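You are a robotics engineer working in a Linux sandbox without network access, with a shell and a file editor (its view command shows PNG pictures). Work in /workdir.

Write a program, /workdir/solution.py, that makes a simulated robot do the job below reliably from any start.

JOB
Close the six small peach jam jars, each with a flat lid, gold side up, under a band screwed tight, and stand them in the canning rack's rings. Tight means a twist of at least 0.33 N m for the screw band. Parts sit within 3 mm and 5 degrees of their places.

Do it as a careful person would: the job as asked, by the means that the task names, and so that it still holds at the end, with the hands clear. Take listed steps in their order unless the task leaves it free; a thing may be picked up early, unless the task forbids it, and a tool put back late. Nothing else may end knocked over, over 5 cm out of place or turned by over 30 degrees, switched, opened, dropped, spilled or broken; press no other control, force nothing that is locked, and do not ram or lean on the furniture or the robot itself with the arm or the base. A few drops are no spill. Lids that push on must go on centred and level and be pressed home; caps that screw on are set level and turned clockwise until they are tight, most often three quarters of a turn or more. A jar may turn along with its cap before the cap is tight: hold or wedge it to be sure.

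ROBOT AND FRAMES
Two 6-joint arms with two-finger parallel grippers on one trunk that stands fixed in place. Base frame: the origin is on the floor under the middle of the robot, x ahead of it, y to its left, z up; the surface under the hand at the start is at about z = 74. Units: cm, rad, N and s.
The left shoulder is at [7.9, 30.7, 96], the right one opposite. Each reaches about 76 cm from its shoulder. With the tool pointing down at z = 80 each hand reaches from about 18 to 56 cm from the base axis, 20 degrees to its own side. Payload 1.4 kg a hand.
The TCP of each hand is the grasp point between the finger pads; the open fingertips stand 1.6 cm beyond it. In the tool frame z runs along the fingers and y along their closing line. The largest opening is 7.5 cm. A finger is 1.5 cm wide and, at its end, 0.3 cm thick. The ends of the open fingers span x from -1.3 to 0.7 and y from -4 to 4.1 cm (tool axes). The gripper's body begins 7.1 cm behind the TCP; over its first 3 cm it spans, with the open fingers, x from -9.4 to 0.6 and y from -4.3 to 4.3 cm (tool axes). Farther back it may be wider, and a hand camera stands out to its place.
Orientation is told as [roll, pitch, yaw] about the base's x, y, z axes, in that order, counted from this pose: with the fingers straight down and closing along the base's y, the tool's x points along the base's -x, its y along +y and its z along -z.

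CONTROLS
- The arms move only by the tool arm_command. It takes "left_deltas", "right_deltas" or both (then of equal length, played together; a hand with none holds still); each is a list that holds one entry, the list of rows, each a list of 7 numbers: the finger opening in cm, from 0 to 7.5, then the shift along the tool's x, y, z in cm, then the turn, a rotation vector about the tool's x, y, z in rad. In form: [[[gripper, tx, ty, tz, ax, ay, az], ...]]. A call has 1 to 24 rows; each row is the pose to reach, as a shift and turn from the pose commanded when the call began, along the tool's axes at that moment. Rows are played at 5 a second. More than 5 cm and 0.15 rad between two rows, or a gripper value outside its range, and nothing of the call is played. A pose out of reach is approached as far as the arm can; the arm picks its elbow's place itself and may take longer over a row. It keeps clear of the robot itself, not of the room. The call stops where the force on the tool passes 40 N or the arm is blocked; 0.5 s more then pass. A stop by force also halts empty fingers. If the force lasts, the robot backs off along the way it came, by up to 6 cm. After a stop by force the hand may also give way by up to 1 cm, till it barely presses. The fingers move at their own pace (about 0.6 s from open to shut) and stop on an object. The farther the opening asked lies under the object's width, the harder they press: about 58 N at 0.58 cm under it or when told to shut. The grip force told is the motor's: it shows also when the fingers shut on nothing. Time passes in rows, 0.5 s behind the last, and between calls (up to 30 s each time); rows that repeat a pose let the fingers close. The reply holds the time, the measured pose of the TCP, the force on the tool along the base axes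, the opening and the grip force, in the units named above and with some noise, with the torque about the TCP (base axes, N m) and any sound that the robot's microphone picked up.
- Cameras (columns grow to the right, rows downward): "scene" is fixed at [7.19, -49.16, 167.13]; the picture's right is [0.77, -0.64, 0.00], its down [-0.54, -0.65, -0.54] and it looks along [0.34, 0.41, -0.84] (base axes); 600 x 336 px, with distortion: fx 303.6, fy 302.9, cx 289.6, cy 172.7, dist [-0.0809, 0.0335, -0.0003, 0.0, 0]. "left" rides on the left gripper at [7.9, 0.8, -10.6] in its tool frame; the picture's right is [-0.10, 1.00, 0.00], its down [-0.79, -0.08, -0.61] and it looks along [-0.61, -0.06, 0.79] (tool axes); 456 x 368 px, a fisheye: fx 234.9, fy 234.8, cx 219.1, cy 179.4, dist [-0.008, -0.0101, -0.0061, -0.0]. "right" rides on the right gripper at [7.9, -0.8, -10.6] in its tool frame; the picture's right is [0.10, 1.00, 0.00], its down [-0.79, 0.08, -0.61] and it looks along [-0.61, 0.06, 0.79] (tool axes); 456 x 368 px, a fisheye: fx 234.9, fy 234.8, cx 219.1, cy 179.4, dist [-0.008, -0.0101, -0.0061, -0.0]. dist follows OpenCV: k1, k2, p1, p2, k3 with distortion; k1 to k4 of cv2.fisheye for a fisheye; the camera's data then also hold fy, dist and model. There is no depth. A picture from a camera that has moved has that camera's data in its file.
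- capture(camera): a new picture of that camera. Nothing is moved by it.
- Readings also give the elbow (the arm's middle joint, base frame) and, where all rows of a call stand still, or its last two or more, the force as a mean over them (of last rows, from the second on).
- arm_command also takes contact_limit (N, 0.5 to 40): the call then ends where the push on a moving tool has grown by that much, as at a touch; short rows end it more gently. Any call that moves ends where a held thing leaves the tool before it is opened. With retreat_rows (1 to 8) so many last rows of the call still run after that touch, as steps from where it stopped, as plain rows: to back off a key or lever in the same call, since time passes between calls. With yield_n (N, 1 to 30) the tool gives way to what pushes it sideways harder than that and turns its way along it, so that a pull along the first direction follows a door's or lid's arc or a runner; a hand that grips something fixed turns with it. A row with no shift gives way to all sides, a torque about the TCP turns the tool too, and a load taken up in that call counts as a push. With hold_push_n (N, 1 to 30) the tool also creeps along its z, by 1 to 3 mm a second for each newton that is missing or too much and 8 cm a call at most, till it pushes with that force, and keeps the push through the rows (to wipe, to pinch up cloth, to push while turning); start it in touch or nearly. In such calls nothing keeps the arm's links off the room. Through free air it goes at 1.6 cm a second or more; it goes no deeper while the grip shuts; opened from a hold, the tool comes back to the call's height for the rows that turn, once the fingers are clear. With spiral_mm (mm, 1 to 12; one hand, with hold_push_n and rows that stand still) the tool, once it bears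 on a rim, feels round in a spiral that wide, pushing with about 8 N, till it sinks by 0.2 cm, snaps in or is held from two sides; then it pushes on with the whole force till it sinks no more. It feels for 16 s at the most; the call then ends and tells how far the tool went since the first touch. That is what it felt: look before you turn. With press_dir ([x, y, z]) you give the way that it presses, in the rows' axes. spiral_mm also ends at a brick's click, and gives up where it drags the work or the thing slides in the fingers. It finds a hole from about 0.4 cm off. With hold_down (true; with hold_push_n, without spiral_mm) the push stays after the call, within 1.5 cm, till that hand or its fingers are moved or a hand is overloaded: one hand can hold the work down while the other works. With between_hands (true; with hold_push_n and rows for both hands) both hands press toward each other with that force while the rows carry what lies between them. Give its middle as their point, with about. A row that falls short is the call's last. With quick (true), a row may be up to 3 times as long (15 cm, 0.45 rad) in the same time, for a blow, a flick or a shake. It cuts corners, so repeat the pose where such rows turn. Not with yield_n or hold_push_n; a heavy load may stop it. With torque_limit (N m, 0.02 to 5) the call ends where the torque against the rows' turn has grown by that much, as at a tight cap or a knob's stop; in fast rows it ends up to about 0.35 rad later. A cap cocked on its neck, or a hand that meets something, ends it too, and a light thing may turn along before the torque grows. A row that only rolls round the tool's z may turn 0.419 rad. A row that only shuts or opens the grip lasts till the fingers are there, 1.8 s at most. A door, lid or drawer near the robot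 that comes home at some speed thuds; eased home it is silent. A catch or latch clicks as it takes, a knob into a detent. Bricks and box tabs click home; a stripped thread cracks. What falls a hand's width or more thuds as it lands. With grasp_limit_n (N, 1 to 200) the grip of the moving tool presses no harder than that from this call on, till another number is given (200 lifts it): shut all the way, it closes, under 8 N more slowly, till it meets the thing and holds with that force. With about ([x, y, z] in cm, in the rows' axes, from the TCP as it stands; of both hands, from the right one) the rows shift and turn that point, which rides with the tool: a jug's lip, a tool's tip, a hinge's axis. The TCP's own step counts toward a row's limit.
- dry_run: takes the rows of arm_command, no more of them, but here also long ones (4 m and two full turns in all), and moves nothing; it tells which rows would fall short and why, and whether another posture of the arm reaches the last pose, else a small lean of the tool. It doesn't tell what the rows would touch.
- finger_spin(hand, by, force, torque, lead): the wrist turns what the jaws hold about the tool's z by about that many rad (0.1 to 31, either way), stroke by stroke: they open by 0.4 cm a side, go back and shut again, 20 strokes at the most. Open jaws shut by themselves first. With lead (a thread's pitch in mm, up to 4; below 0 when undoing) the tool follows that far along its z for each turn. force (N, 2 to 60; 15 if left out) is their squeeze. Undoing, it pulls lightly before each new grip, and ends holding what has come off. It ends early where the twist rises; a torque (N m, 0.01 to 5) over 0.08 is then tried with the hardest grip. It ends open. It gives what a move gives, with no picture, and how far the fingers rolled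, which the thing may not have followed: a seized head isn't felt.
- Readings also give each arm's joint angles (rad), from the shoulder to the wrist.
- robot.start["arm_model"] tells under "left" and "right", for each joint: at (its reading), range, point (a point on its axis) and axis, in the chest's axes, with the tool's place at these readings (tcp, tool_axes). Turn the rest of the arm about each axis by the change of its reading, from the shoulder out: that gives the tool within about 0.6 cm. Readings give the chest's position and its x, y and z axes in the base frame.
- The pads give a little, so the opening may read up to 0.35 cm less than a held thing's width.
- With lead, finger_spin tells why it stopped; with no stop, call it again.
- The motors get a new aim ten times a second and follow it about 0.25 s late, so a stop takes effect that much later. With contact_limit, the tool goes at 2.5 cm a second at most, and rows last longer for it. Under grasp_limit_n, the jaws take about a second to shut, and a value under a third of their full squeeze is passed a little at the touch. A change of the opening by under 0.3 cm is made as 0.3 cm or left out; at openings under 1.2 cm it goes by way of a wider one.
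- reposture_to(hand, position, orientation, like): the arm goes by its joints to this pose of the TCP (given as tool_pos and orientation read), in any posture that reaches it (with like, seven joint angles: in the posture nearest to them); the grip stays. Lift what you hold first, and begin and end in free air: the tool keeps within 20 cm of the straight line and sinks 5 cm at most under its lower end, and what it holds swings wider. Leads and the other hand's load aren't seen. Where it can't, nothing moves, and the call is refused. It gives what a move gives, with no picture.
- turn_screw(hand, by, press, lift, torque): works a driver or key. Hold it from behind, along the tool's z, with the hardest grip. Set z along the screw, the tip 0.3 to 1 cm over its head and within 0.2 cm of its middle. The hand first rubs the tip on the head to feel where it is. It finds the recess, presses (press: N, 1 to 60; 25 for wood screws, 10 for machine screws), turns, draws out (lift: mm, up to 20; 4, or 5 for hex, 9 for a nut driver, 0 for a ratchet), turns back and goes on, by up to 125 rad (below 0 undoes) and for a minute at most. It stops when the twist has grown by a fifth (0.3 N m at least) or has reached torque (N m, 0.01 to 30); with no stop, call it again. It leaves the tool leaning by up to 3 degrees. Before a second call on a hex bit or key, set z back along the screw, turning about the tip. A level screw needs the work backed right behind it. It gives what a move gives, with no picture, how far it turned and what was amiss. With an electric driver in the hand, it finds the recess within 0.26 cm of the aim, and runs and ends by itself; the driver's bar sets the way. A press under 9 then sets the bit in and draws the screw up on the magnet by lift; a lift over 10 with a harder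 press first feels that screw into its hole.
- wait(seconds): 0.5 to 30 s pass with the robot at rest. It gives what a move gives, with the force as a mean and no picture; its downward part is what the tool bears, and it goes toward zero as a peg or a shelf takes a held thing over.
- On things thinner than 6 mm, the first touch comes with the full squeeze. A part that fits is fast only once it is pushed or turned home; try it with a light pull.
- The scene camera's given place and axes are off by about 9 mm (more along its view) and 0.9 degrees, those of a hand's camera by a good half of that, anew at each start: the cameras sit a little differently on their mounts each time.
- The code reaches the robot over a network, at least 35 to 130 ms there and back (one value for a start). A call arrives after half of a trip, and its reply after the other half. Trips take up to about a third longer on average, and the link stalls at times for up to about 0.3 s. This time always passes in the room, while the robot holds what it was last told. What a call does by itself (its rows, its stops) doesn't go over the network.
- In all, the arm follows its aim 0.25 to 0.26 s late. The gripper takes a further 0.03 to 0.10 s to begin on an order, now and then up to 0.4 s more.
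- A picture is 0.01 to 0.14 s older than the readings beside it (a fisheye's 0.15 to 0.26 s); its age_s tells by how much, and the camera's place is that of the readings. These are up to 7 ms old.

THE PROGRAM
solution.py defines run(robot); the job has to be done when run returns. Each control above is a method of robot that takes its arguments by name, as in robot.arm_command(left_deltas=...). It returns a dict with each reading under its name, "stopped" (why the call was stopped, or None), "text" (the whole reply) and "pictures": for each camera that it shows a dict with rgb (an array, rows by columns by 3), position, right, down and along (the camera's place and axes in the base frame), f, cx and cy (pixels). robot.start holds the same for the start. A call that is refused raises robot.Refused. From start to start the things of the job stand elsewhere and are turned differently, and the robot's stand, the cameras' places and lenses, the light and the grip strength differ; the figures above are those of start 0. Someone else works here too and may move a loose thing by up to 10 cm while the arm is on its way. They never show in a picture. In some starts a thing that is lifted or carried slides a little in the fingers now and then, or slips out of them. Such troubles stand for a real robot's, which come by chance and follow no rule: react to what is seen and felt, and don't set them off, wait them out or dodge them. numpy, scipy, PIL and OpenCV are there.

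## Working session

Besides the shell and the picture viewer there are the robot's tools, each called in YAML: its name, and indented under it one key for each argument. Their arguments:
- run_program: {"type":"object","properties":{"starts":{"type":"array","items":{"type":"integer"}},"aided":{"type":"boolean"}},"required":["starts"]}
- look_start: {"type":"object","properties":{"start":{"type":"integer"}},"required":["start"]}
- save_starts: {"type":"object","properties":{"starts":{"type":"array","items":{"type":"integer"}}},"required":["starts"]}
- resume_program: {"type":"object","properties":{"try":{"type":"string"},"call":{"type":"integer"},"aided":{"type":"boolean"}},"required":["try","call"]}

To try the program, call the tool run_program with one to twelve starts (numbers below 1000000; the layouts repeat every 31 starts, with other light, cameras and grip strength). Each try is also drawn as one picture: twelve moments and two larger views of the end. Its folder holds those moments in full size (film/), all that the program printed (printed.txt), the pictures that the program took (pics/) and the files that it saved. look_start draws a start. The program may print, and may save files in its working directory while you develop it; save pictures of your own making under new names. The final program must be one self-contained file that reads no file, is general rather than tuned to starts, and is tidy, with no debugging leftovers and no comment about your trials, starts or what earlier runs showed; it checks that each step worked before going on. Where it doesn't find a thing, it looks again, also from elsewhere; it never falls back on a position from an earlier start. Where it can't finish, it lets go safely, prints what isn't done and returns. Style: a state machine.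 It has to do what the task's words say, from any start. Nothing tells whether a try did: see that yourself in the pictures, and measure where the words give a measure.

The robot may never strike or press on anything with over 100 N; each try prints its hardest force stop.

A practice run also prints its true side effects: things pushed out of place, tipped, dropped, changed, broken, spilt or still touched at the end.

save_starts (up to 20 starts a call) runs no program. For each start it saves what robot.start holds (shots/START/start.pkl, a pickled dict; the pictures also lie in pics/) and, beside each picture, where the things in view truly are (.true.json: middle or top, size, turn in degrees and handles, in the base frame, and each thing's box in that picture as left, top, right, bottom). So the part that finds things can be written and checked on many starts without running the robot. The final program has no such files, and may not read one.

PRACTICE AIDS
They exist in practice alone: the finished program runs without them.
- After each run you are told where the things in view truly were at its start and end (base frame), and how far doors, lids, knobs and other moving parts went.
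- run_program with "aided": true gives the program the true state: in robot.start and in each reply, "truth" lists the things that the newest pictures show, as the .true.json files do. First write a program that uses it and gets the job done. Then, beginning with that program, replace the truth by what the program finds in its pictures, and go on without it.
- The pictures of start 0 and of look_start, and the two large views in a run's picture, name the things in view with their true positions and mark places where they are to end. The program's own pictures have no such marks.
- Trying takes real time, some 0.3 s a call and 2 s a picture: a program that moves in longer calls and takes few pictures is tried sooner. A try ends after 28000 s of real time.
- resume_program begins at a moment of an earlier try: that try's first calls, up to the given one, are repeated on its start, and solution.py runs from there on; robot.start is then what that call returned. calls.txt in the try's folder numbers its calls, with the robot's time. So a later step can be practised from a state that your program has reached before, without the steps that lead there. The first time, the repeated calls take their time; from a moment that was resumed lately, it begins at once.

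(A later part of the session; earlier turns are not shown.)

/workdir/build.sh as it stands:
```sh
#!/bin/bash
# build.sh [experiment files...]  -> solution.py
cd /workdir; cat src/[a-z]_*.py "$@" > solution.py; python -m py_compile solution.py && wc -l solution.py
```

```bash
cd /workdir && cat src/g_skills.py
```

```text
# ---------------------------------------------------------------- handling the things

TWIST = 0.56            # N m as the wrists read it, which leaves a margin for their friction
VICE_LEAN, VICE_TIP = np.pi / 2, 1.3


def locate(scene, arm, thing, axes=(), distance=20.0):
    """Measure a thing's place from close by, from several sides if need be; returns the picture that told."""
    cameras = []
    for view in scene.viewpoints(arm, thing, distance, axes):
        camera = apply(view, arm.mount[:3, 3])
        if any(np.linalg.norm(camera - other) < 7.0 for other in cameras) or not try_to_go(scene, arm, view):
            continue
        picture = arm.look()
        fit = fit_shape(picture, thing.kind.shape, upright(scene.standing(thing.place)), reach=12.0, height=0.15)
        painted = paint_share(picture, thing.kind, fit.place) or 0.0
        if fit.support > 0.6 and fit.seen > 0.6 and painted > 0.4 and gap(fit.place, thing.place) < 1.5:
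            thing.place = fit.place
            return picture
        cameras.append(camera)
        if len(cameras) == 3:
            break
    raise Setback(f"the {thing.kind.name} is not where it was")


def last_look(picture, thing):
    """Make sure from just above that the thing is still in its place; returns that place as it now appears."""
    fit = fit_shape(picture, thing.kind.shape, upright(thing.place), reach=12.0, height=0.2)
    if fit.support > 0.55 and gap(fit.place, thing.place) < 0.9:
        return fit.place
    place = find_jam(picture, thing.place) if thing.kind in JARS else fit.place if fit.support > 0.4 else None
    if place is None or gap(place, thing.place) > 0.8:
        raise Setback(f"the {thing.kind.name} has moved")
    return place


def check_hold(arm, picture):
    """Measure how a held lid or band sits in the fingers, in which it may have slid or tipped."""
    hold, shape = arm.hold, arm.hold.thing.kind.shape
    expected = picture.tool @ hold.in_tool
    fit = fit_shape(picture, shape, expected, reach=10.0, height=0.12)
    if fit.support < 0.6:
        starts = (raised(turned(expected, rot(tip * picture.tool[:3, 1])), slide)
                  for slide, tip in product((0.0, -0.3, -0.6), (0.0, -0.1, 0.1, -0.2, 0.2)))
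        slid = max((fit_shape(picture, shape, start, 12.0, 0.2, 0.05) for start in starts), key=lambda fit: fit.support)
        fit = slid if slid.support > fit.support + 0.12 else fit
    if fit.support < 0.4:
        raise Setback(f"the {hold.thing.kind.name} does not sit well in the fingers")
    hold.in_tool = inverse(picture.tool) @ fit.pose


def check_width(arm, kind):
    if abs(arm.width - (2 * kind.radius - 0.2)) > 0.4:
        raise Setback(f"the {arm.name} hand does not hold the {kind.name}")


def reach_round(arm, goal, lead, depth):
    """Lower the open hand in front of a thing and draw it back round it; tells whether the way was free."""
    brink = raised(shifted(goal, lead), depth + 0.4)
    arm.move(brink, 0.6)
    arm.settle(brink, [0.4, 0.08, 0.3])
    free = arm.descend(raised(brink, -1.0) if lead.any() else goal, 1.4)
    if free:
        arm.settle(goal, [0.2, 0.15, 0.12], tries=5)
    return not arm.touches or arm.pose[2, 3] < goal[2, 3] + 0.25


def grasp(scene, arm, hold, swing):
    """Come down on a thing and grip it where it stands."""
    thing, kind = hold.thing, hold.thing.kind
    locate(scene, arm, thing, axes=[hold.pose(arm, thing.place, swing)[:3, :3]])
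    lead = scene.lead(arm, hold, swing)
    hover = shifted(hold.pose(arm, thing.place, swing), lead + kind.hover * Z)
    go(scene, arm, hover)
    for _ in range(3):
        arm.settle(hover, [0.3, 0.15, 0.3])
        thing.place = last_look(arm.look(), thing)
        if reach_round(arm, hold.pose(arm, thing.place, swing), lead, kind.height - kind.tip):
            break
        arm.relax()
        arm.rise(hover[2, 3] - arm.pose[2, 3])
    else:
        raise Setback(f"the {arm.name} hand has met something")
    arm.grip(0.0, kind.squeeze)
    check_width(arm, kind)
    hold.in_tool[:3, 3] = apply(inverse(arm.pose), thing.place) * [1, 0, 1]
    hold.origin = thing.place, swing
    arm.hold = hold


def lift(scene, arm):
    hold = arm.hold
    arm.move(scene.lifted(arm, hold, *hold.origin), load=hold.thing.kind.weight)
    check_width(arm, hold.thing.kind)
    if not arm.unburdened:
        return
    if hold.thing.kind is not BANDED_JAR:
        raise Setback("the jar has slid down in the fingers")
    jar, (place, swing) = hold.thing, hold.origin
    jar.kind, hold.thing = LIDDED_JAR, Thing(SCREW_BAND, place + THREAD_START * Z)
    hold.in_tool, hold.origin = hold.in_tool @ upright(THREAD_START * Z), (hold.thing.place, swing)
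    scene.things.append(hold.thing)
    arm.load = 0.0
    raise Setback("the band has not taken the jar's thread")


def take(scene, arm, hold, swing):
    """Grip a thing and lift it; a jar at arm's length is lifted only as it is carried off."""
    grasp(scene, arm, hold, swing)
    if arm.can_halt(arm.pose, hold):
        lift(scene, arm)
    if hold.thing.kind not in JARS:
        check_hold(arm, arm.look())


def let_go(arm, height):
    arm.grip(OPEN)
    arm.hold, arm.load = None, 0.0
    arm.rise(height)


def lower(arm, place, swing, within):
    """Stand the held thing this near its place, let that bear the weight only then, and withdraw."""
    hold, kind = arm.hold, arm.hold.thing.kind
    goal = hold.pose(arm, place, swing)
    for attempt in range(4):
        if attempt:
            arm.move(raised(goal, 0.9), load=kind.weight)
        if arm.descend(raised(goal, 0.6), 1.0):
            arm.settle(raised(goal, 0.6), [within, 0.7 * within, 0.25])
            arm.descend(goal, 0.35)
        early = arm.pose[2, 3] - goal[2, 3]
        if early > hold.slid + 1.2:
            hold.slid = early
            arm.rise(1.5)
            raise Setback(f"something is in the way of the {kind.name}, or it has slid in the fingers")
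        arm.play([raised(arm.pose, -0.1)] * 6, load=0.0)
        if gap(arm.held_pose[:3, 3], place) < within or early > 0.7:
            break
    hold.thing.place, hold.thing.off = np.r_[arm.held_pose[:2, 3], place[2]], None
    arm.relax()
    let_go(arm, kind.hover)


def set_down(scene, arm, place, swing):
    hold = arm.hold
    go(scene, arm, scene.lifted(arm, hold, place, swing))
    check_width(arm, hold.thing.kind)
    if scene.ring_at(place) is None:
        return lower(arm, place, swing, 0.5)
    picture = arm.look()
    if is_astray(scene.rack, rack_holes(picture)):
        raise Setback("the rack has moved")
    shift = rack_shift(picture, scene.rack, place)
    place = place if shift is None else place + shift
    arm.settle(raised(hold.pose(arm, place, swing), scene.lift(place) - 0.6), [0.12, 0.12, 0.3])
    lower(arm, place, swing, 0.1)


def nudge(scene, arm, hold, swing, shift):
    """Move a thing a little way where it stands."""
    grasp(scene, arm, hold, swing)
    place = hold.thing.place + shift
    arm.move(raised(hold.pose(arm, place, swing), 0.6), speed=0.3, load=hold.thing.kind.weight)
    lower(arm, place, swing, 0.1)


def measure_in_ring(scene, arm, jar):
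    """How far a jar stands off its ring's middle, measured against the holes round it."""
    picture = locate(scene, arm, jar, distance=25.0)
    ring = scene.ring_at(jar.place)
    if ring is None:
        raise Setback("the jar does not stand in a ring")
    place = fit_shape(picture, jar.kind.shape, upright(scene.standing(jar.place)), height=0.01).place
    shift = rack_shift(picture, scene.rack, ring)
    return (place - ring - (0.0 if shift is None else shift)) * [1, 1, 0]


def hover_over(scene, arm, jar, offset, swing):
    """Bring the held lid or band exactly over a jar, with its foot at this offset from the jar's."""
    hold = arm.hold
    check_hold(arm, locate(scene, arm, jar, axes=[hold.pose(arm, jar.place, swing)[:3, :3]]))
    goal = hold.pose(arm, jar.place + offset, swing)
    go(scene, arm, raised(goal, 1.0))
    arm.settle(goal, [0.08, 0.05, 0.15], tries=6)


def press_down(arm):
    """Press with the held thing where it is; returns the height that its foot comes to."""
    arm.play([arm.pose] * 3, push=np.array([0.5, 1.0, 1.0]) * PRESS)
    return arm.held_pose[2, 3]


def lay_lid(scene, arm, jar, swing):
    """Lay the held lid on the jar, without the fingertips bearing on its rim."""
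    hold = arm.hold
    hover_over(scene, arm, jar, (LID_SEAT + 1.0) * Z, swing)
    seen = find_jam(arm.look(), jar.place)
    if seen is not None and gap(seen, jar.place) > 0.7:
        raise Setback("the jar has moved")
    goal = hold.pose(arm, jar.place + (LID_SEAT + 0.3) * Z, swing)
    arm.descend(goal, 0.4)
    arm.settle(goal, [0.1, 0.1, 0.12], tries=3)
    hold.thing.place = jar.place + LID_SEAT * Z
    jar.kind = LIDDED_JAR
    let_go(arm, 3.0)


def centre_lid(scene, arm, lid, jar):
    """A lid settles in the middle of the rim; one that has stayed on its edge is moved there.

    The fingers take it across the way it is off, where it stands out over the jar's neck on both sides."""
    for _ in range(4):
        locate(scene, arm, lid)
        shift, hold = (jar.place - lid.place) * [1, 1, 0], Hold(lid, 0.0)
        along = np.arctan2(shift[1], shift[0]) - arm.chain.heading_to(lid.place)
        swings = scene.swings(arm, hold, lid.place)
        if np.linalg.norm(shift) < 0.25 or not swings:
            break
        nudge(scene, arm, hold, min(swings, key=lambda swing: abs(np.sin(swing - along)) + 0.05 * abs(swing)), shift)
    jar.place[:2] = lid.place[:2]


def seat_band(scene, arm, jar, swing):
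    """Set the held band level over the lid, down on the jar's thread; if it stays on the lid, the wrist feels where."""
    hold, aside = arm.hold, np.zeros(3)
    for _ in range(4):
        hover_over(scene, arm, jar, aside + (LIDDED_JAR.height + 0.4) * Z, swing)
        arm.descend(hold.pose(arm, jar.place + aside + THREAD_START * Z, swing), 0.4)
        high = press_down(arm) - jar.place[2] - THREAD_START
        if abs(high) < 0.35:
            return
        if high > 0:
            toward = np.cross(Z, arm.reading("wrist_torque"))
            aside += 0.14 * toward / max(np.linalg.norm(toward), 0.2)
        arm.relax()
        arm.rise(2.5)
    raise Setback("the band does not go over the lid")


def along_thread(arm, start, swings):
    """The poses that turn the held band through these swings, about its own axis and down its thread."""
    return raised(arm.hold.pose(arm, start, swings), (swings - swings[0]) * THREAD_PITCH / (2 * np.pi))


def turn_band(arm, stroke):
    """Turn the held band on to the thread of the standing jar, which is pressed on the table meanwhile."""
    swings = np.linspace(stroke[0], stroke[-1], int((stroke[0] - stroke[-1]) / 0.12) + 2)
    poses = along_thread(arm, arm.held_pose[:3, 3], swings)
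    arm.play([*poses[1:], poses[-1]], push=PRESS, twist=0.05)
    arm.relax()


def vice_poses(arm, jar, place, swing):
    """The poses by which a level hand comes to a jar in the air: its entry, its halt and its grip."""
    grip = Hold(jar, VICE_LEAN, VICE_TIP).pose(arm, place, swing)
    back = -grip[..., :3, 2]
    entry = shifted(Hold(jar, VICE_LEAN - 0.25, VICE_TIP).pose(arm, place, swing), 15.0 * back + 2.0 * Z)
    return np.stack([entry, shifted(grip, 5.5 * back), grip], axis=-3)


def plan_meeting(scene, turner, holder, jar):
    """Where one hand can hold the jar by its band in the air and the other by its body."""
    places = np.array(list(product(np.arange(22.0, 49.0, 2.0), np.arange(-46.0, -6.0, 2.0), TABLE + np.array([12, 14, 16.5]))))
    swings = np.array([0.0, 0.15, -0.15, 0.3, -0.3])
    costs = (gap(places, jar.place) / 4 + np.abs(holder.chain.distance_to(places) - 62) + 2 * places[:, 2]
             + np.abs(turner.chain.distance_to(places) - 28) + 3 * np.maximum(scene.front - places[:, 0], 0))
    for place in places[np.argsort(costs)]:
        good = scene.allows(holder, vice_poses(holder, jar, place, swings), jar, margin=1.0)
        stroke = scene.stroke(turner, turner.hold, place, jar) if good.any() else []
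        if len(stroke) >= 16:
            return place, swings[good][0], stroke
    raise Setback("the hands find no place to meet")


def grip_jar_body(holder, jar, place, swing):
    """Close the level hand, from its halt, round the jar that the other hand holds out."""
    holder.settle(vice_poses(holder, jar, place, swing)[1], [0.25, 0.12, 0.3])
    place = find_jam(holder.look(), place)
    if place is None:
        raise Setback("the jar does not hang from its band")
    _, halt, grip = vice_poses(holder, jar, place, swing)
    holder.settle(halt, [0.25, 0.08, 0.3])
    for share in (0.35, 0.7, 1.0):
        holder.move(between(halt, grip, share), 0.8)
        if holder.touches:
            raise Setback(f"the {holder.name} hand has met something")
    holder.settle(grip, [0.2, 0.15, 0.2])
    holder.grip(0.0)
    check_width(holder, OPEN_JAR)


def twist_band(turner, holder, stroke):
    """Turn the band on the held jar till it is tight or the stroke ends; tells whether it is tight."""
    poses = along_thread(turner, turner.held_pose[:3, 3], np.arange(stroke[0], stroke[-1] - 0.05, -0.03))
    if not turner.play(poses[2:-6:2], torque_limit=0.25):
        return False
    tight = False
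    for pose in poses[np.argmin(np.linalg.norm(poses[:, :3, :3] - turner.pose[:3, :3], axis=(1, 2))) + 1:]:
        turner.play([pose] * 3, push=0.0)
        tight = (turner.reading("wrist_torque")[2] - holder.reading("wrist_torque")[2]) / 2 > TWIST
        if tight:
            break
    turner.relax()
    return tight


def tighten(scene, turner, holder):
    """Screw the band tight in the air: one hand turns it while the other holds the jar."""
    jar = turner.hold.thing
    place, swing, stroke = plan_meeting(scene, turner, holder, jar)
    entry, halt, _ = vice_poses(holder, jar, place, swing)
    start = turner.hold.pose(turner, place, stroke[0])
    for _ in range(4):
        go(scene, turner, start)
        turner.settle(start, 0.15)
        if is_home(holder):
            with scene.keeping_out(place, 11.0, TABLE + 60):
                go(scene, holder, entry)
        holder.move(halt, speed=2.0)
        try:
            grip_jar_body(holder, jar, place, swing)
            if twist_band(turner, holder, stroke):
                jar.kind = CLOSED_JAR
        finally:
            holder.grip(OPEN)
            holder.move(halt)
            holder.move(entry, speed=2.0)
        if jar.kind is CLOSED_JAR:
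            break
    with scene.keeping_out(place, 11.0, TABLE + 60):
        go_home(scene, holder)
    if jar.kind is not CLOSED_JAR:
        raise Setback("the band does not get tight")


def rising_poses(jar, turn, lean, drag):
    """The tool's poses that take a fallen jar by its top and swing it up over the edge of its foot."""
    axis, height = jar.fallen[:3, 2], jar.kind.height - 0.8
    heading, angles = np.arctan2(axis[1], axis[0]), np.linspace(np.arcsin(axis[2]), np.pi / 2, 24)
    arc = (height + 3.3j) * np.exp(1j * angles) + drag * np.minimum(np.linspace(0, 2, 24), 1)
    way = np.outer((arc - arc[0]).real, about("z", heading)[:, 0]) + np.outer((arc - arc[0]).imag, Z)
    R = tool_axes(heading + turn, lean)
    return frame(R, apply(jar.fallen, height * Z) + way - R @ HOLD)


def stand_up(scene, arm, jar, grip):
    """Stand a fallen jar on its foot. The grip is light, so that the jar can pivot between the pads."""
    def look_from(view):
        go(scene, arm, view)
        arm.settle(view, [0.3, 0.15, 0.3])
        merit, pose = fit_fallen(arm.look(), jar, jar.fallen)
        if merit < 0.4:
            raise Setback("the fallen jar is not where it was")
        lay_down(jar, pose)
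        return rising_poses(jar, *grip)

    poses = look_from(next(scene.viewpoints(arm, jar, 22.0, rising_poses(jar, *grip)[:1, :3, :3]), None))
    poses = look_from(raised(poses[0], 6.5))
    if not reach_round(arm, poses[0], np.zeros(3), 4.6):
        raise Setback(f"the {arm.name} hand has met something")
    arm.grip(0.0, 8)
    for part, load in zip(np.split(poses, 6), np.linspace(jar.kind.weight / 2, 0.0, 6)):
        if arm.width < 5.5:
            raise Setback(f"the {arm.name} hand does not hold the fallen jar")
        arm.play([*part, part[-1]], load=load)
    jar.fallen, jar.place = None, np.r_[apply(arm.pose, HOLD)[:2], TABLE]
    let_go(arm, 4.0)


def put_back(scene, arm, skip=0):
    """Set the held thing down where it was taken, or else on a free spot near there."""
    hold, (origin, _) = arm.hold, arm.hold.origin
    if hold.thing.kind not in JARS:
        hold.in_tool = Hold(hold.thing, hold.lean).in_tool      # the table levels it if it has tipped
    places, spare = scene.spots(hold.thing)
    own = [] if hold.slid or (hold.thing.kind is SCREW_BAND and origin[2] > BOARD) else [origin]
    for place in [*own, *best_apart(places, gap(places, origin) - 2 * np.minimum(spare, 4.0), 40)][skip:]:
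        for swing in scene.swings(arm, hold, place)[:3]:
            goal = scene.lifted(arm, hold, place, swing)
            if arm.can_halt(goal, hold) and scene.route(arm, arm.pose, goal, hold) is not None:
                return set_down(scene, arm, place, swing)
    raise Setback(f"there is no place for the {hold.thing.kind.name}")
```

```bash
cd /workdir && ./build.sh dev/e_job.py
```

```text
2411 solution.py
```

run_program:
  starts: [12,13,19,40,43,44,37,42,34,33,35,36]
  aided: true

```text
start 12: the program ran to its end; ended at 2594 s after 1456 calls; force stops 0; side effects: none; picture: runs/048_start12/film.png
truly, at the start (base frame, cm): canning rack middle [48.3, -0.9, 75.6], turned -89.0 degrees; small peach jam jar middle [66.5, 47.6, 78.9], turned -141.0 degrees; flat jam lid middle [48.8, -26.5, 76.0], turned -171.0 degrees; small peach jam jar middle [28.1, 20.6, 78.9], turned -124.0 degrees; flat jam lid middle [50.4, -36.3, 76.0], turned -171.0 degrees; small peach jam jar middle [63.5, 2.7, 78.9], turned -105.0 degrees; flat jam lid middle [52.0, -46.2, 76.0], turned -171.0 degrees; small peach jam jar middle [54.6, 42.7, 78.9], turned -172.0 degrees; flat jam lid middle [58.7, -24.9, 76.0], turned -171.0 degrees; small peach jam jar middle [41.9, 31.2, 78.9], turned -93.0 degrees; flat jam lid middle [60.3, -34.7, 76.0], turned -171.0 degrees; small peach jam jar middle [42.0, 42.1, 78.9], turned 74.0 degrees; flat jam lid middle [61.9, -44.6, 76.0], turned -171.0 degrees; screw band middle [29.9, -14.7, 74.8], turned 69.0 degrees; screw band middle [29.7, 31.4, 74.8], turned -107.0 degrees; screw band middle [34.6, -32.4, 74.8], turned -157.0 degrees
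truly, at the end (base frame, cm): canning rack middle [48.3, -0.9, 75.6], turned -89.0 degrees; small peach jam jar middle [43.6, -10.6, 79.4], turned 19.0 degrees; flat jam lid middle [52.8, 8.9, 84.3], turned 167.0 degrees; small peach jam jar middle [52.8, 8.9, 79.4], turned 132.0 degrees; flat jam lid middle [53.1, -0.7, 84.3], turned 153.0 degrees; small peach jam jar middle [53.1, -0.8, 79.4], turned 98.0 degrees; flat jam lid middle [53.1, -10.5, 84.3], turned 122.0 degrees; small peach jam jar middle [43.4, -0.8, 79.4], turned 29.0 degrees; flat jam lid middle [43.2, 8.9, 84.3], turned 154.0 degrees; small peach jam jar middle [53.1, -10.5, 79.4], turned 75.0 degrees; flat jam lid middle [43.5, -0.8, 84.3], turned 149.0 degrees; small peach jam jar middle [43.2, 8.8, 79.4], turned -79.0 degrees; flat jam lid middle [43.6, -10.7, 84.3], turned 126.0 degrees; screw band middle [52.8, 8.9, 83.9], turned 139.0 degrees; screw band middle [43.4, -0.8, 83.9], turned -159.0 degrees; screw band middle [53.1, -0.8, 83.9], turned -89.0 degrees
42 misfit [(9, 0.67), (9, 0.88)]
583 put_band: the jar with a lid is not where it was
1024 put_band: the band has moved
1078 put_band: the band does not sit well in the fingers
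1456 All six jars are closed tight and stand in the rack.
1456 calls 1456 setbacks 3 cpu 37

start 13: the program ran to its end; ended at 2619 s after 1411 calls; force stops 0; side effects: jj band5 is still touched; picture: runs/048_start13/film.png
truly, at the start (base frame, cm): canning rack middle [33.8, 11.2, 75.6], turned 178.0 degrees; small peach jam jar middle [31.3, 55.8, 78.9], turned -106.0 degrees; flat jam lid middle [33.5, -7.5, 76.0], turned 180.0 degrees; small peach jam jar middle [19.6, 27.1, 78.9], turned 100.0 degrees; flat jam lid middle [33.5, -17.5, 76.0], turned 180.0 degrees; small peach jam jar middle [43.3, 46.8, 78.9], turned 3.0 degrees; flat jam lid middle [33.5, -27.5, 76.0], turned 180.0 degrees; small peach jam jar middle [51.4, 61.3, 78.9], turned -115.0 degrees; flat jam lid middle [43.5, -7.5, 76.0], turned 180.0 degrees; small peach jam jar middle [45.3, 30.8, 78.9], turned 112.0 degrees; flat jam lid middle [43.5, -17.5, 76.0], turned 180.0 degrees; small peach jam jar middle [54.3, 42.0, 78.9], turned -170.0 degrees; flat jam lid middle [43.5, -27.5, 76.0], turned 180.0 degrees; screw band middle [53.2, -16.6, 74.8], turned -12.0 degrees; screw band middle [29.4, 38.0, 74.8], turned -18.0 degrees; screw band middle [23.8, -17.8, 74.8], turned -24.0 degrees
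truly, at the end (base frame, cm): canning rack middle [33.4, 11.3, 75.6], turned 178.0 degrees; small peach jam jar middle [33.2, 6.6, 79.4], turned 65.0 degrees; flat jam lid middle [42.8, 6.2, 84.3], turned 51.0 degrees; small peach jam jar middle [19.6, 27.1, 78.9], turned 100.0 degrees; flat jam lid middle [43.3, 16.0, 84.3], turned 156.0 degrees; small peach jam jar middle [42.8, 6.1, 79.4], turned -162.0 degrees; flat jam lid middle [33.5, -27.4, 76.0], turned 180.0 degrees; small peach jam jar middle [21.9, -29.0, 78.9], turned 137.0 degrees; flat jam lid middle [23.7, -30.6, 84.0], turned 146.0 degrees; small peach jam jar middle [43.2, 16.0, 79.4], turned 7.0 degrees; flat jam lid middle [33.2, 6.6, 84.3], turned 143.0 degrees; small peach jam jar middle [33.6, 16.1, 79.4], turned 122.0 degrees; flat jam lid middle [33.6, 16.1, 84.3], turned 157.0 degrees; screw band middle [33.6, 16.1, 83.9], turned -45.0 degrees; screw band middle [33.2, 6.6, 83.9], turned -100.0 degrees; screw band middle [42.8, 6.1, 83.9], turned 117.0 degrees
42 misfit [(9, 0.58), (9, 1.85)]
110 put_lid: the lid has moved
552 shift: stopped in row 4 (left hand): the held thing left the tool; the commanded pose is now the measured one
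1130 put_band: the jar with a lid is not where it was
1200 put_band: stopped in row 4 (left hand): the arm was blocked; the commanded pose is now the measured one
1263 put_band: the jar with a lid is not where it was
1331 put_band: the left arm cannot press there
1411 put_band: stopped in row 3 (left hand): the arm was blocked; the commanded pose is now the measured one
1411 calls 1411 setbacks 7 cpu 84

start 19: the program ran to its end; ended at 2299 s after 1290 calls; force stops 0; side effects: none; picture: runs/048_start19/film.png
truly, at the start (base frame, cm): canning rack middle [44.1, -2.1, 75.6], turned 179.0 degrees; small peach jam jar middle [50.7, 34.9, 78.9], turned 179.0 degrees; flat jam lid middle [55.5, -25.9, 76.0], turned -180.0 degrees; small peach jam jar middle [67.5, 27.9, 78.9], turned 145.0 degrees; flat jam lid middle [55.6, -35.9, 76.0], turned -180.0 degrees; small peach jam jar middle [47.3, 14.2, 78.9], turned -160.0 degrees; flat jam lid middle [55.6, -45.9, 76.0], turned -180.0 degrees; small peach jam jar middle [77.9, 36.0, 78.9], turned 86.0 degrees; flat jam lid middle [65.5, -25.9, 76.0], turned -180.0 degrees; small peach jam jar middle [56.7, 46.8, 78.9], turned 103.0 degrees; flat jam lid middle [65.6, -35.9, 76.0], turned -180.0 degrees; small peach jam jar middle [32.9, 29.5, 78.9], turned 11.0 degrees; flat jam lid middle [65.6, -45.9, 76.0], turned -180.0 degrees; screw band middle [36.8, -19.4, 74.8], turned -7.0 degrees; screw band middle [34.1, 16.5, 74.8], turned 24.0 degrees; screw band middle [35.8, -38.5, 74.8], turned 171.0 degrees
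truly, at the end (base frame, cm): canning rack middle [44.1, -2.1, 75.6], turned 179.0 degrees; small peach jam jar middle [44.3, 2.8, 79.4], turned 37.0 degrees; flat jam lid middle [53.9, 2.5, 84.3], turned 128.0 degrees; small peach jam jar middle [44.0, -7.0, 79.4], turned -13.0 degrees; flat jam lid middle [53.6, -7.2, 84.3], turned 106.0 degrees; small peach jam jar middle [53.9, 2.5, 79.4], turned 103.0 degrees; flat jam lid middle [44.3, 2.8, 84.3], turned 143.0 degrees; small peach jam jar middle [34.2, -6.8, 79.4], turned -51.0 degrees; flat jam lid middle [44.0, -7.0, 84.3], turned 100.0 degrees; small peach jam jar middle [34.4, 3.0, 79.4], turned -53.0 degrees; flat jam lid middle [34.4, 3.0, 84.3], turned 151.0 degrees; small peach jam jar middle [53.5, -7.2, 79.4], turned -164.0 degrees; flat jam lid middle [34.2, -6.8, 84.3], turned 135.0 degrees; screw band middle [53.5, -7.2, 83.9], turned -1.0 degrees; screw band middle [44.0, -7.0, 83.9], turned -117.0 degrees; screw band middle [53.9, 2.5, 83.9], turned -115.0 degrees
41 misfit [(9, 0.84), (9, 0.74)]
1290 All six jars are closed tight and stand in the rack.
1290 calls 1290 setbacks 0 cpu 26

start 40: the program ran to its end; ended at 2478 s after 1341 calls; force stops 0; side effects: none; picture: runs/048_start40/film.png
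truly, at the start (base frame, cm): canning rack middle [50.4, 9.1, 75.6], turned -91.0 degrees; small peach jam jar middle [46.2, 53.7, 78.9], turned 160.0 degrees; flat jam lid middle [47.3, -13.7, 76.0], turned 178.0 degrees; small peach jam jar middle [43.6, 42.7, 78.9], turned -171.0 degrees; flat jam lid middle [47.0, -23.7, 76.0], turned 178.0 degrees; small peach jam jar middle [48.2, 32.6, 78.9], turned 177.0 degrees; flat jam lid middle [46.6, -33.6, 76.0], turned 178.0 degrees; small peach jam jar middle [70.9, 57.5, 78.9], turned 153.0 degrees; flat jam lid middle [57.3, -14.0, 76.0], turned 178.0 degrees; small peach jam jar middle [57.1, 44.9, 78.9], turned -96.0 degrees; flat jam lid middle [56.9, -24.0, 76.0], turned 178.0 degrees; small peach jam jar middle [33.3, 13.0, 78.9], turned -115.0 degrees; flat jam lid middle [56.6, -34.0, 76.0], turned 178.0 degrees; screw band middle [28.0, -14.3, 74.8], turned -142.0 degrees; screw band middle [33.3, 27.9, 74.8], turned 178.0 degrees; screw band middle [33.0, 0.6, 74.8], turned -133.0 degrees
truly, at the end (base frame, cm): canning rack middle [50.3, 9.1, 75.6], turned -90.0 degrees; small peach jam jar middle [45.6, 9.1, 79.4], turned -5.0 degrees; flat jam lid middle [55.1, -0.6, 84.3], turned 66.0 degrees; small peach jam jar middle [55.1, -0.6, 79.4], turned -18.0 degrees; flat jam lid middle [55.2, 9.1, 84.3], turned 130.0 degrees; small peach jam jar middle [55.2, 9.2, 79.4], turned 45.0 degrees; flat jam lid middle [55.3, 18.7, 84.3], turned 167.0 degrees; small peach jam jar middle [45.4, -0.6, 79.4], turned -48.0 degrees; flat jam lid middle [45.4, -0.5, 84.3], turned 99.0 degrees; small peach jam jar middle [45.5, 18.9, 79.4], turned 130.0 degrees; flat jam lid middle [45.7, 9.2, 84.3], turned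 141.0 degrees; small peach jam jar middle [55.4, 18.7, 79.4], turned 176.0 degrees; flat jam lid middle [45.5, 18.9, 84.3], turned 167.0 degrees; screw band middle [55.2, 9.2, 83.9], turned -113.0 degrees; screw band middle [45.5, 18.9, 83.9], turned 146.0 degrees; screw band middle [55.1, -0.6, 83.9], turned -164.0 degrees
58 misfit [(17, 0.92), (9, 0.93)]
1341 All six jars are closed tight and stand in the rack.
1341 calls 1341 setbacks 0 cpu 27

start 43: the program ran to its end; ended at 2029 s after 1120 calls; force stops 0; side effects: none; picture: runs/048_start43/film.png
truly, at the start (base frame, cm): canning rack middle [48.3, -0.9, 75.6], turned -89.0 degrees; small peach jam jar middle [66.5, 47.6, 78.9], turned -141.0 degrees; flat jam lid middle [48.8, -26.5, 76.0], turned -171.0 degrees; small peach jam jar middle [28.1, 20.6, 78.9], turned -124.0 degrees; flat jam lid middle [50.4, -36.3, 76.0], turned -171.0 degrees; small peach jam jar middle [63.5, 2.7, 78.9], turned -105.0 degrees; flat jam lid middle [52.0, -46.2, 76.0], turned -171.0 degrees; small peach jam jar middle [54.6, 42.7, 78.9], turned -172.0 degrees; flat jam lid middle [58.7, -24.9, 76.0], turned -171.0 degrees; small peach jam jar middle [41.9, 31.2, 78.9], turned -93.0 degrees; flat jam lid middle [60.3, -34.7, 76.0], turned -171.0 degrees; small peach jam jar middle [42.0, 42.1, 78.9], turned 74.0 degrees; flat jam lid middle [61.9, -44.6, 76.0], turned -171.0 degrees; screw band middle [29.9, -14.7, 74.8], turned 69.0 degrees; screw band middle [29.7, 31.4, 74.8], turned -107.0 degrees; screw band middle [34.6, -32.4, 74.8], turned -157.0 degrees
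truly, at the end (base frame, cm): canning rack middle [48.3, -0.9, 75.6], turned -89.0 degrees; small peach jam jar middle [43.7, -10.6, 79.4], turned 23.0 degrees; flat jam lid middle [52.9, 9.0, 84.3], turned 162.0 degrees; small peach jam jar middle [52.8, 9.0, 79.4], turned 128.0 degrees; flat jam lid middle [53.0, -0.7, 84.3], turned 152.0 degrees; small peach jam jar middle [53.1, -0.7, 79.4], turned 80.0 degrees; flat jam lid middle [53.2, -10.5, 84.3], turned 122.0 degrees; small peach jam jar middle [43.5, -0.9, 79.4], turned 0.0 degrees; flat jam lid middle [43.2, 8.8, 84.3], turned 152.0 degrees; small peach jam jar middle [53.2, -10.5, 79.4], turned 77.0 degrees; flat jam lid middle [43.5, -0.9, 84.3], turned 124.0 degrees; small peach jam jar middle [43.3, 8.8, 79.4], turned -79.0 degrees; flat jam lid middle [43.7, -10.6, 84.3], turned 124.0 degrees; screw band middle [52.8, 9.0, 83.9], turned 135.0 degrees; screw band middle [43.5, -0.9, 83.9], turned 148.0 degrees; screw band middle [53.1, -0.7, 83.9], turned -90.0 degrees
41 misfit [(9, 0.72), (9, 0.76)]
1120 All six jars are closed tight and stand in the rack.
1120 calls 1120 setbacks 0 cpu 23

start 44: the program ran to its end; ended at 2714 s after 1487 calls; force stops 0; side effects: none; picture: runs/048_start44/film.png
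truly, at the start (base frame, cm): canning rack middle [33.8, 11.2, 75.6], turned 178.0 degrees; small peach jam jar middle [31.3, 55.8, 78.9], turned -106.0 degrees; flat jam lid middle [33.5, -7.5, 76.0], turned 180.0 degrees; small peach jam jar middle [19.6, 27.1, 78.9], turned 100.0 degrees; flat jam lid middle [33.5, -17.5, 76.0], turned 180.0 degrees; small peach jam jar middle [43.3, 46.8, 78.9], turned 3.0 degrees; flat jam lid middle [33.5, -27.5, 76.0], turned 180.0 degrees; small peach jam jar middle [51.4, 61.3, 78.9], turned -115.0 degrees; flat jam lid middle [43.5, -7.5, 76.0], turned 180.0 degrees; small peach jam jar middle [45.3, 30.8, 78.9], turned 112.0 degrees; flat jam lid middle [43.5, -17.5, 76.0], turned 180.0 degrees; small peach jam jar middle [54.3, 42.0, 78.9], turned -170.0 degrees; flat jam lid middle [43.5, -27.5, 76.0], turned 180.0 degrees; screw band middle [53.2, -16.6, 74.8], turned -12.0 degrees; screw band middle [29.4, 38.0, 74.8], turned -18.0 degrees; screw band middle [23.8, -17.8, 74.8], turned -24.0 degrees
truly, at the end (base frame, cm): canning rack middle [33.8, 11.2, 75.6], turned 178.0 degrees; small peach jam jar middle [24.2, 16.4, 79.4], turned 159.0 degrees; flat jam lid middle [43.3, 6.0, 84.3], turned 81.0 degrees; flat jam lid middle [43.6, 15.7, 84.3], turned -154.0 degrees; small peach jam jar middle [43.3, 6.0, 79.4], turned -57.0 degrees; flat jam lid middle [33.6, 6.4, 84.3], turned 143.0 degrees; screw band middle [43.3, 6.0, 83.9], turned -116.0 degrees; screw band middle [24.2, 16.4, 83.9], turned 34.0 degrees; screw band middle [43.6, 15.7, 83.9], turned 141.0 degrees; screw band middle [33.6, 6.4, 83.9], turned 149.0 degrees; lid board middle [38.5, -17.5, 74.9], turned -90.0 degrees
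42 misfit [(9, 0.61), (8, 1.02)]
321 shift: the band has moved
1487 All six jars are closed tight and stand in the rack.
1487 calls 1487 setbacks 1 cpu 52

start 37: the program ran to its end; ended at 2558 s after 1424 calls; force stops 0; side effects: none; picture: runs/048_start37/film.png
truly, at the start (base frame, cm): canning rack middle [42.0, 14.8, 75.6], turned -86.0 degrees; small peach jam jar middle [36.1, 66.4, 78.9], turned 125.0 degrees; flat jam lid middle [42.5, -8.8, 76.0], turned -179.0 degrees; small peach jam jar middle [20.1, 24.1, 78.9], turned 20.0 degrees; flat jam lid middle [42.7, -18.8, 76.0], turned -179.0 degrees; small peach jam jar middle [41.3, 42.2, 78.9], turned -162.0 degrees; flat jam lid middle [42.8, -28.8, 76.0], turned -179.0 degrees; small peach jam jar middle [58.6, 59.1, 78.9], turned -19.0 degrees; flat jam lid middle [52.5, -8.7, 76.0], turned -179.0 degrees; small peach jam jar middle [36.8, 53.1, 78.9], turned -113.0 degrees; flat jam lid middle [52.7, -18.7, 76.0], turned -179.0 degrees; small peach jam jar middle [25.4, 37.6, 78.9], turned -165.0 degrees; flat jam lid middle [52.8, -28.7, 76.0], turned -179.0 degrees; screw band middle [23.7, 8.8, 74.8], turned 179.0 degrees; screw band middle [52.5, 45.5, 74.8], turned 117.0 degrees; screw band middle [28.4, -23.6, 74.8], turned 9.0 degrees
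truly, at the end (base frame, cm): canning rack middle [42.0, 14.8, 75.6], turned -86.0 degrees; small peach jam jar middle [37.1, 14.4, 79.4], turned -61.0 degrees; flat jam lid middle [47.4, 5.6, 84.3], turned 125.0 degrees; small peach jam jar middle [46.0, 24.7, 79.4], turned -81.0 degrees; small peach jam jar middle [36.4, 24.0, 79.4], turned 90.0 degrees; flat jam lid middle [36.5, 24.1, 84.3], turned 167.0 degrees; screw band middle [47.5, 5.5, 83.9], turned -89.0 degrees; screw band middle [36.4, 24.0, 83.9], turned 70.0 degrees; screw band middle [37.1, 14.4, 83.9], turned 5.0 degrees
42 misfit [(9, 0.61), (9, 0.86)]
108 shift: something is in the way of the open jar, or it has slid in the fingers
109 recover: the jar has slid down in the fingers
234 put_lid: the right hand has met something
845 shift: the left arm finds no free way
1424 All six jars are closed tight and stand in the rack.
1424 calls 1424 setbacks 4 cpu 38

start 42: the program ran to its end; ended at 2455 s after 1392 calls; force stops 0; side effects: none; picture: runs/048_start42/film.png
truly, at the start (base frame, cm): canning rack middle [43.4, 19.3, 75.6], turned -93.0 degrees; small peach jam jar middle [44.4, 63.8, 78.9], turned -135.0 degrees; flat jam lid middle [38.5, -2.5, 76.0], turned 180.0 degrees; small peach jam jar middle [26.2, 38.3, 78.9], turned -3.0 degrees; flat jam lid middle [38.5, -12.5, 76.0], turned 180.0 degrees; small peach jam jar middle [43.3, 43.4, 78.9], turned 103.0 degrees; flat jam lid middle [38.5, -22.5, 76.0], turned 180.0 degrees; small peach jam jar middle [61.4, 63.2, 78.9], turned 36.0 degrees; flat jam lid middle [48.5, -2.5, 76.0], turned 180.0 degrees; small peach jam jar middle [46.4, 52.8, 78.9], turned -171.0 degrees; flat jam lid middle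 [48.5, -12.5, 76.0], turned 180.0 degrees; small peach jam jar middle [57.4, 44.4, 78.9], turned 6.0 degrees; flat jam lid middle [48.5, -22.5, 76.0], turned 180.0 degrees; screw band middle [26.6, 12.2, 74.8], turned -165.0 degrees; screw band middle [26.3, 25.0, 74.8], turned -16.0 degrees; screw band middle [22.6, -6.9, 74.8], turned -46.0 degrees
truly, at the end (base frame, cm): canning rack middle [43.4, 19.3, 75.6], turned -93.0 degrees; small peach jam jar middle [38.6, 19.6, 79.4], turned 33.0 degrees; flat jam lid middle [47.7, 9.4, 84.3], turned 98.0 degrees; small peach jam jar middle [48.8, 28.7, 79.4], turned 166.0 degrees; flat jam lid middle [48.3, 19.1, 84.3], turned 128.0 degrees; small peach jam jar middle [48.3, 19.0, 79.4], turned -54.0 degrees; flat jam lid middle [48.8, 28.7, 84.3], turned 162.0 degrees; small peach jam jar middle [39.1, 29.4, 79.4], turned 54.0 degrees; flat jam lid middle [38.6, 19.5, 84.3], turned 146.0 degrees; small peach jam jar middle [47.7, 9.4, 79.4], turned 178.0 degrees; flat jam lid middle [39.1, 29.4, 84.3], turned 174.0 degrees; screw band middle [48.3, 19.0, 83.9], turned -172.0 degrees; screw band middle [39.1, 29.4, 83.9], turned 64.0 degrees; screw band middle [47.7, 9.4, 83.9], turned 112.0 degrees; screw band middle [38.6, 19.6, 83.9], turned -8.0 degrees; screw band middle [48.8, 28.7, 83.9], turned -111.0 degrees
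42 misfit [(9, 0.62), (9, 0.96)]
201 shift: the band has moved
1392 All six jars are closed tight and stand in the rack.
1392 calls 1392 setbacks 1 cpu 32

start 34: the program ran to its end; ended at 2380 s after 1344 calls; force stops 0; side effects: none; picture: runs/048_start34/film.png
truly, at the start (base frame, cm): canning rack middle [48.8, 8.7, 75.6], turned -90.0 degrees; small peach jam jar middle [52.1, 61.5, 78.9], turned -67.0 degrees; flat jam lid middle [50.9, -15.1, 76.0], turned 172.0 degrees; small peach jam jar middle [52.2, 45.7, 78.9], turned 146.0 degrees; flat jam lid middle [49.4, -25.0, 76.0], turned 172.0 degrees; small peach jam jar middle [52.0, 32.9, 78.9], turned 162.0 degrees; flat jam lid middle [48.0, -34.9, 76.0], turned 172.0 degrees; small peach jam jar middle [71.7, 49.2, 78.9], turned 66.0 degrees; flat jam lid middle [60.8, -16.5, 76.0], turned 172.0 degrees; small peach jam jar middle [63.1, 33.1, 78.9], turned 85.0 degrees; flat jam lid middle [59.3, -26.4, 76.0], turned 172.0 degrees; small peach jam jar middle [63.6, 20.6, 78.9], turned -172.0 degrees; flat jam lid middle [57.9, -36.3, 76.0], turned 172.0 degrees; screw band middle [31.5, 6.3, 74.8], turned 122.0 degrees; screw band middle [33.2, 25.6, 74.8], turned -111.0 degrees; screw band middle [31.7, -18.9, 74.8], turned 166.0 degrees
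truly, at the end (base frame, cm): canning rack middle [48.8, 8.7, 75.6], turned -90.0 degrees; small peach jam jar middle [44.0, 8.8, 79.4], turned 125.0 degrees; flat jam lid middle [53.4, -1.0, 84.3], turned 72.0 degrees; small peach jam jar middle [44.1, 18.6, 79.4], turned 3.0 degrees; flat jam lid middle [53.7, 8.9, 84.3], turned 127.0 degrees; small peach jam jar middle [53.6, 8.8, 79.4], turned 27.0 degrees; flat jam lid middle [53.7, 18.5, 84.3], turned 168.0 degrees; small peach jam jar middle [43.9, -1.0, 79.4], turned -135.0 degrees; flat jam lid middle [43.9, -1.0, 84.3], turned 91.0 degrees; small peach jam jar middle [53.4, -1.0, 79.4], turned -90.0 degrees; flat jam lid middle [44.0, 8.8, 84.3], turned 123.0 degrees; small peach jam jar middle [53.8, 18.5, 79.4], turned 74.0 degrees; flat jam lid middle [44.0, 18.6, 84.3], turned 150.0 degrees; screw band middle [53.4, -1.0, 83.9], turned 90.0 degrees; screw band middle [44.1, 18.6, 83.9], turned -129.0 degrees; screw band middle [53.8, 18.5, 83.9], turned -139.0 degrees
41 misfit [(9, 0.6), (9, 1.0)]
648 shift: the open jar has moved
1344 All six jars are closed tight and stand in the rack.
1344 calls 1344 setbacks 1 cpu 30

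start 33: the program ran to its end; ended at 2372 s after 1345 calls; force stops 0; side effects: none; picture: runs/048_start33/film.png
truly, at the start (base frame, cm): canning rack middle [44.7, 15.6, 75.6], turned -7.0 degrees; small peach jam jar middle [62.7, 56.6, 78.9], turned -141.0 degrees; flat jam lid middle [48.5, -8.3, 76.0], turned 171.0 degrees; small peach jam jar middle [42.8, 59.6, 78.9], turned 41.0 degrees; flat jam lid middle [46.9, -18.1, 76.0], turned 171.0 degrees; small peach jam jar middle [41.0, 32.4, 78.9], turned -174.0 degrees; flat jam lid middle [45.3, -28.0, 76.0], turned 171.0 degrees; small peach jam jar middle [48.9, 48.2, 78.9], turned 90.0 degrees; flat jam lid middle [58.4, -9.9, 76.0], turned 171.0 degrees; small peach jam jar middle [61.7, 33.9, 78.9], turned -87.0 degrees; flat jam lid middle [56.8, -19.8, 76.0], turned 171.0 degrees; small peach jam jar middle [52.4, 35.7, 78.9], turned 82.0 degrees; flat jam lid middle [55.1, -29.6, 76.0], turned 171.0 degrees; screw band middle [33.2, -6.1, 74.8], turned -104.0 degrees; screw band middle [30.2, 32.2, 74.8], turned -79.0 degrees; screw band middle [31.2, -26.3, 74.8], turned -179.0 degrees
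truly, at the end (base frame, cm): canning rack middle [44.7, 15.6, 75.6], turned -7.0 degrees; small peach jam jar middle [34.6, 11.9, 79.4], turned 36.0 degrees; flat jam lid middle [45.2, 20.5, 84.3], turned 131.0 degrees; small peach jam jar middle [35.8, 21.6, 79.4], turned -124.0 degrees; flat jam lid middle [53.7, 9.8, 84.3], turned 117.0 degrees; small peach jam jar middle [54.9, 19.5, 79.4], turned 70.0 degrees; flat jam lid middle [54.9, 19.4, 84.3], turned 152.0 degrees; small peach jam jar middle [44.4, 10.8, 79.4], turned -65.0 degrees; flat jam lid middle [34.6, 11.9, 84.3], turned 107.0 degrees; small peach jam jar middle [45.2, 20.5, 79.4], turned 158.0 degrees; flat jam lid middle [35.8, 21.7, 84.3], turned 132.0 degrees; small peach jam jar middle [53.6, 9.8, 79.4], turned -49.0 degrees; flat jam lid middle [44.4, 10.8, 84.3], turned 130.0 degrees; screw band middle [53.6, 9.8, 83.9], turned -82.0 degrees; screw band middle [44.4, 10.8, 83.9], turned -53.0 degrees; screw band middle [54.9, 19.5, 83.9], turned -66.0 degrees
42 misfit [(9, 0.69), (9, 0.84)]
1345 All six jars are closed tight and stand in the rack.
1345 calls 1345 setbacks 0 cpu 26

start 35: the program ran to its end; ended at 2447 s after 1401 calls; force stops 0; side effects: none; picture: runs/048_start35/film.png
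truly, at the start (base frame, cm): canning rack middle [52.5, 9.9, 75.6], turned -93.0 degrees; small peach jam jar middle [45.2, 34.0, 78.9], turned 19.0 degrees; flat jam lid middle [52.4, -13.7, 76.0], turned 177.0 degrees; small peach jam jar middle [45.4, 47.3, 78.9], turned -166.0 degrees; flat jam lid middle [51.8, -23.7, 76.0], turned 177.0 degrees; small peach jam jar middle [30.8, 47.1, 78.9], turned -111.0 degrees; flat jam lid middle [51.2, -33.7, 76.0], turned 177.0 degrees; small peach jam jar middle [61.4, 34.0, 78.9], turned -175.0 degrees; flat jam lid middle [62.4, -14.3, 76.0], turned 177.0 degrees; small peach jam jar middle [72.3, 44.3, 78.9], turned -103.0 degrees; flat jam lid middle [61.8, -24.3, 76.0], turned 177.0 degrees; small peach jam jar middle [29.2, 33.1, 78.9], turned 6.0 degrees; flat jam lid middle [61.2, -34.3, 76.0], turned 177.0 degrees; screw band middle [31.2, -8.4, 74.8], turned -150.0 degrees; screw band middle [31.2, 13.0, 74.8], turned 23.0 degrees; screw band middle [38.0, -41.5, 74.8], turned -1.0 degrees
truly, at the end (base frame, cm): canning rack middle [52.4, 9.9, 75.6], turned -92.0 degrees; small peach jam jar middle [57.3, 9.8, 79.4], turned -104.0 degrees; flat jam lid middle [56.6, 0.1, 84.3], turned 157.0 degrees; flat jam lid middle [57.3, 9.8, 84.3], turned 131.0 degrees; small peach jam jar middle [56.6, 0.0, 79.4], turned 105.0 degrees; flat jam lid middle [57.6, 19.3, 84.3], turned 147.0 degrees; small peach jam jar middle [48.0, 19.9, 79.4], turned 65.0 degrees; flat jam lid middle [47.5, 10.1, 84.3], turned 147.0 degrees; small peach jam jar middle [57.6, 19.3, 79.4], turned -163.0 degrees; flat jam lid middle [47.9, 19.9, 84.3], turned 171.0 degrees; screw band middle [57.3, 9.8, 83.9], turned -125.0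 degrees; screw band middle [48.0, 19.9, 83.9], turned 121.0 degrees; screw band middle [56.6, 0.0, 83.9], turned 126.0 degrees; screw band middle [57.6, 19.3, 83.9], turned 28.0 degrees; screw band middle [47.6, 10.1, 83.9], turned 132.0 degrees
42 misfit [(9, 0.66), (9, 1.23)]
1401 All six jars are closed tight and stand in the rack.
1401 calls 1401 setbacks 0 cpu 26

start 36: the program ran to its end; ended at 2252 s after 1211 calls; force stops 0; side effects: none; picture: runs/048_start36/film.png
truly, at the start (base frame, cm): canning rack middle [48.6, 8.7, 75.6], turned -89.0 degrees; small peach jam jar middle [51.3, 44.0, 78.9], turned 32.0 degrees; flat jam lid middle [44.2, -16.8, 76.0], turned 176.0 degrees; small peach jam jar middle [30.8, 16.5, 78.9], turned -146.0 degrees; flat jam lid middle [43.5, -26.8, 76.0], turned 176.0 degrees; small peach jam jar middle [63.6, 18.4, 78.9], turned -176.0 degrees; flat jam lid middle [42.7, -36.8, 76.0], turned 176.0 degrees; small peach jam jar middle [65.2, 59.5, 78.9], turned 154.0 degrees; flat jam lid middle [54.2, -17.6, 76.0], turned 176.0 degrees; small peach jam jar middle [63.3, 33.3, 78.9], turned 124.0 degrees; flat jam lid middle [53.5, -27.5, 76.0], turned 176.0 degrees; small peach jam jar middle [48.8, 30.9, 78.9], turned -163.0 degrees; flat jam lid middle [52.7, -37.5, 76.0], turned 176.0 degrees; screw band middle [30.5, -8.2, 74.8], turned 151.0 degrees; screw band middle [32.0, 28.4, 74.8], turned -8.0 degrees; screw band middle [30.5, -22.0, 74.8], turned 100.0 degrees
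truly, at the end (base frame, cm): canning rack middle [48.6, 8.7, 75.6], turned -89.0 degrees; small peach jam jar middle [43.7, 8.8, 79.4], turned -116.0 degrees; flat jam lid middle [53.4, 8.8, 84.3], turned 138.0 degrees; small peach jam jar middle [53.2, 18.4, 79.4], turned 120.0 degrees; flat jam lid middle [53.6, -1.0, 84.3], turned 95.0 degrees; small peach jam jar middle [53.4, 8.8, 79.4], turned 71.0 degrees; flat jam lid middle [53.3, 18.4, 84.3], turned 167.0 degrees; small peach jam jar middle [44.0, -1.0, 79.4], turned -35.0 degrees; flat jam lid middle [44.0, -1.0, 84.3], turned 96.0 degrees; small peach jam jar middle [43.5, 18.4, 79.4], turned 1.0 degrees; flat jam lid middle [43.8, 8.8, 84.3], turned 146.0 degrees; small peach jam jar middle [53.5, -1.0, 79.4], turned 17.0 degrees; flat jam lid middle [43.6, 18.4, 84.3], turned 167.0 degrees; screw band middle [53.4, 8.8, 83.9], turned -151.0 degrees; screw band middle [43.5, 18.4, 83.9], turned -8.0 degrees; screw band middle [53.5, -1.0, 83.9], turned 110.0 degrees
42 misfit [(9, 0.68), (9, 0.93)]
1211 All six jars are closed tight and stand in the rack.
1211 calls 1211 setbacks 0 cpu 25
```

```bash
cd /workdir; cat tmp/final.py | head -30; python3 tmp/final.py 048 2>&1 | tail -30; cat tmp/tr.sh
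```

```text
# final.py runs: jars' offsets from the rings by the last truth in the pictures
exec(open('dev/offline.py').read())
for run in sys.argv[1:]:
    d=loadrun(run); P=[p for p in d['pics'] if p[6]]; seen={}; rack=None
    for p in P[-14:]:
        for t in p[6]:
            if 'rack' in t['name']: rack=t
    if rack is None: print(run,'no rack'); continue
    best=None
    jars=[]
    for p in P[::-1][:14]:
        for t in p[6]:
            if 'jam jar' in t['name'] and all(gap(np.array(t['centre']),j)>3 for j in jars): jars.append(np.array(t['centre']))
    out=[]
    for dy in (-.5,0,.5):
        rings=apply(frame(rot([0,0,np.radians(rack['yaw']+dy)]),rack['centre']),RINGS)
        out.append([min(gap(r,j) for r in rings) for j in jars])
    out=np.array(out); print(run,np.sort(out[1])[::-1],'worst case %.2f'%out.max())
Traceback (most recent call last):
  File "/workdir/tmp/final.py", line 4, in <module>
    d=loadrun(run); P=[p for p in d['pics'] if p[6]]; seen={}; rack=None
  File "<string>", line 35, in loadrun
FileNotFoundError: [Errno 2] No such file or directory: '/workdir/runs/048/log.pkl'
#!/bin/bash
# tr.sh run from to [grep-v pattern]
awk -v a=${2:-0} -v b=${3:-99999} '{n=$1+0; if($1 ~ /^[0-9]+$/) k=n} k>=a && k<=b' /workdir/runs/$1/trace.txt | grep -Ev "${4:-^$}" | sed -E 's/  +/ /g; s/\[ /[/g; s/ \]/]/g; s/true-est /T/; s/([ \[-])0\./\1./g; s/\/1\.00//; s/ t0$//; s/(\.[0-9]{2})[0-9]+/\1/g' | cut -c1-150
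```

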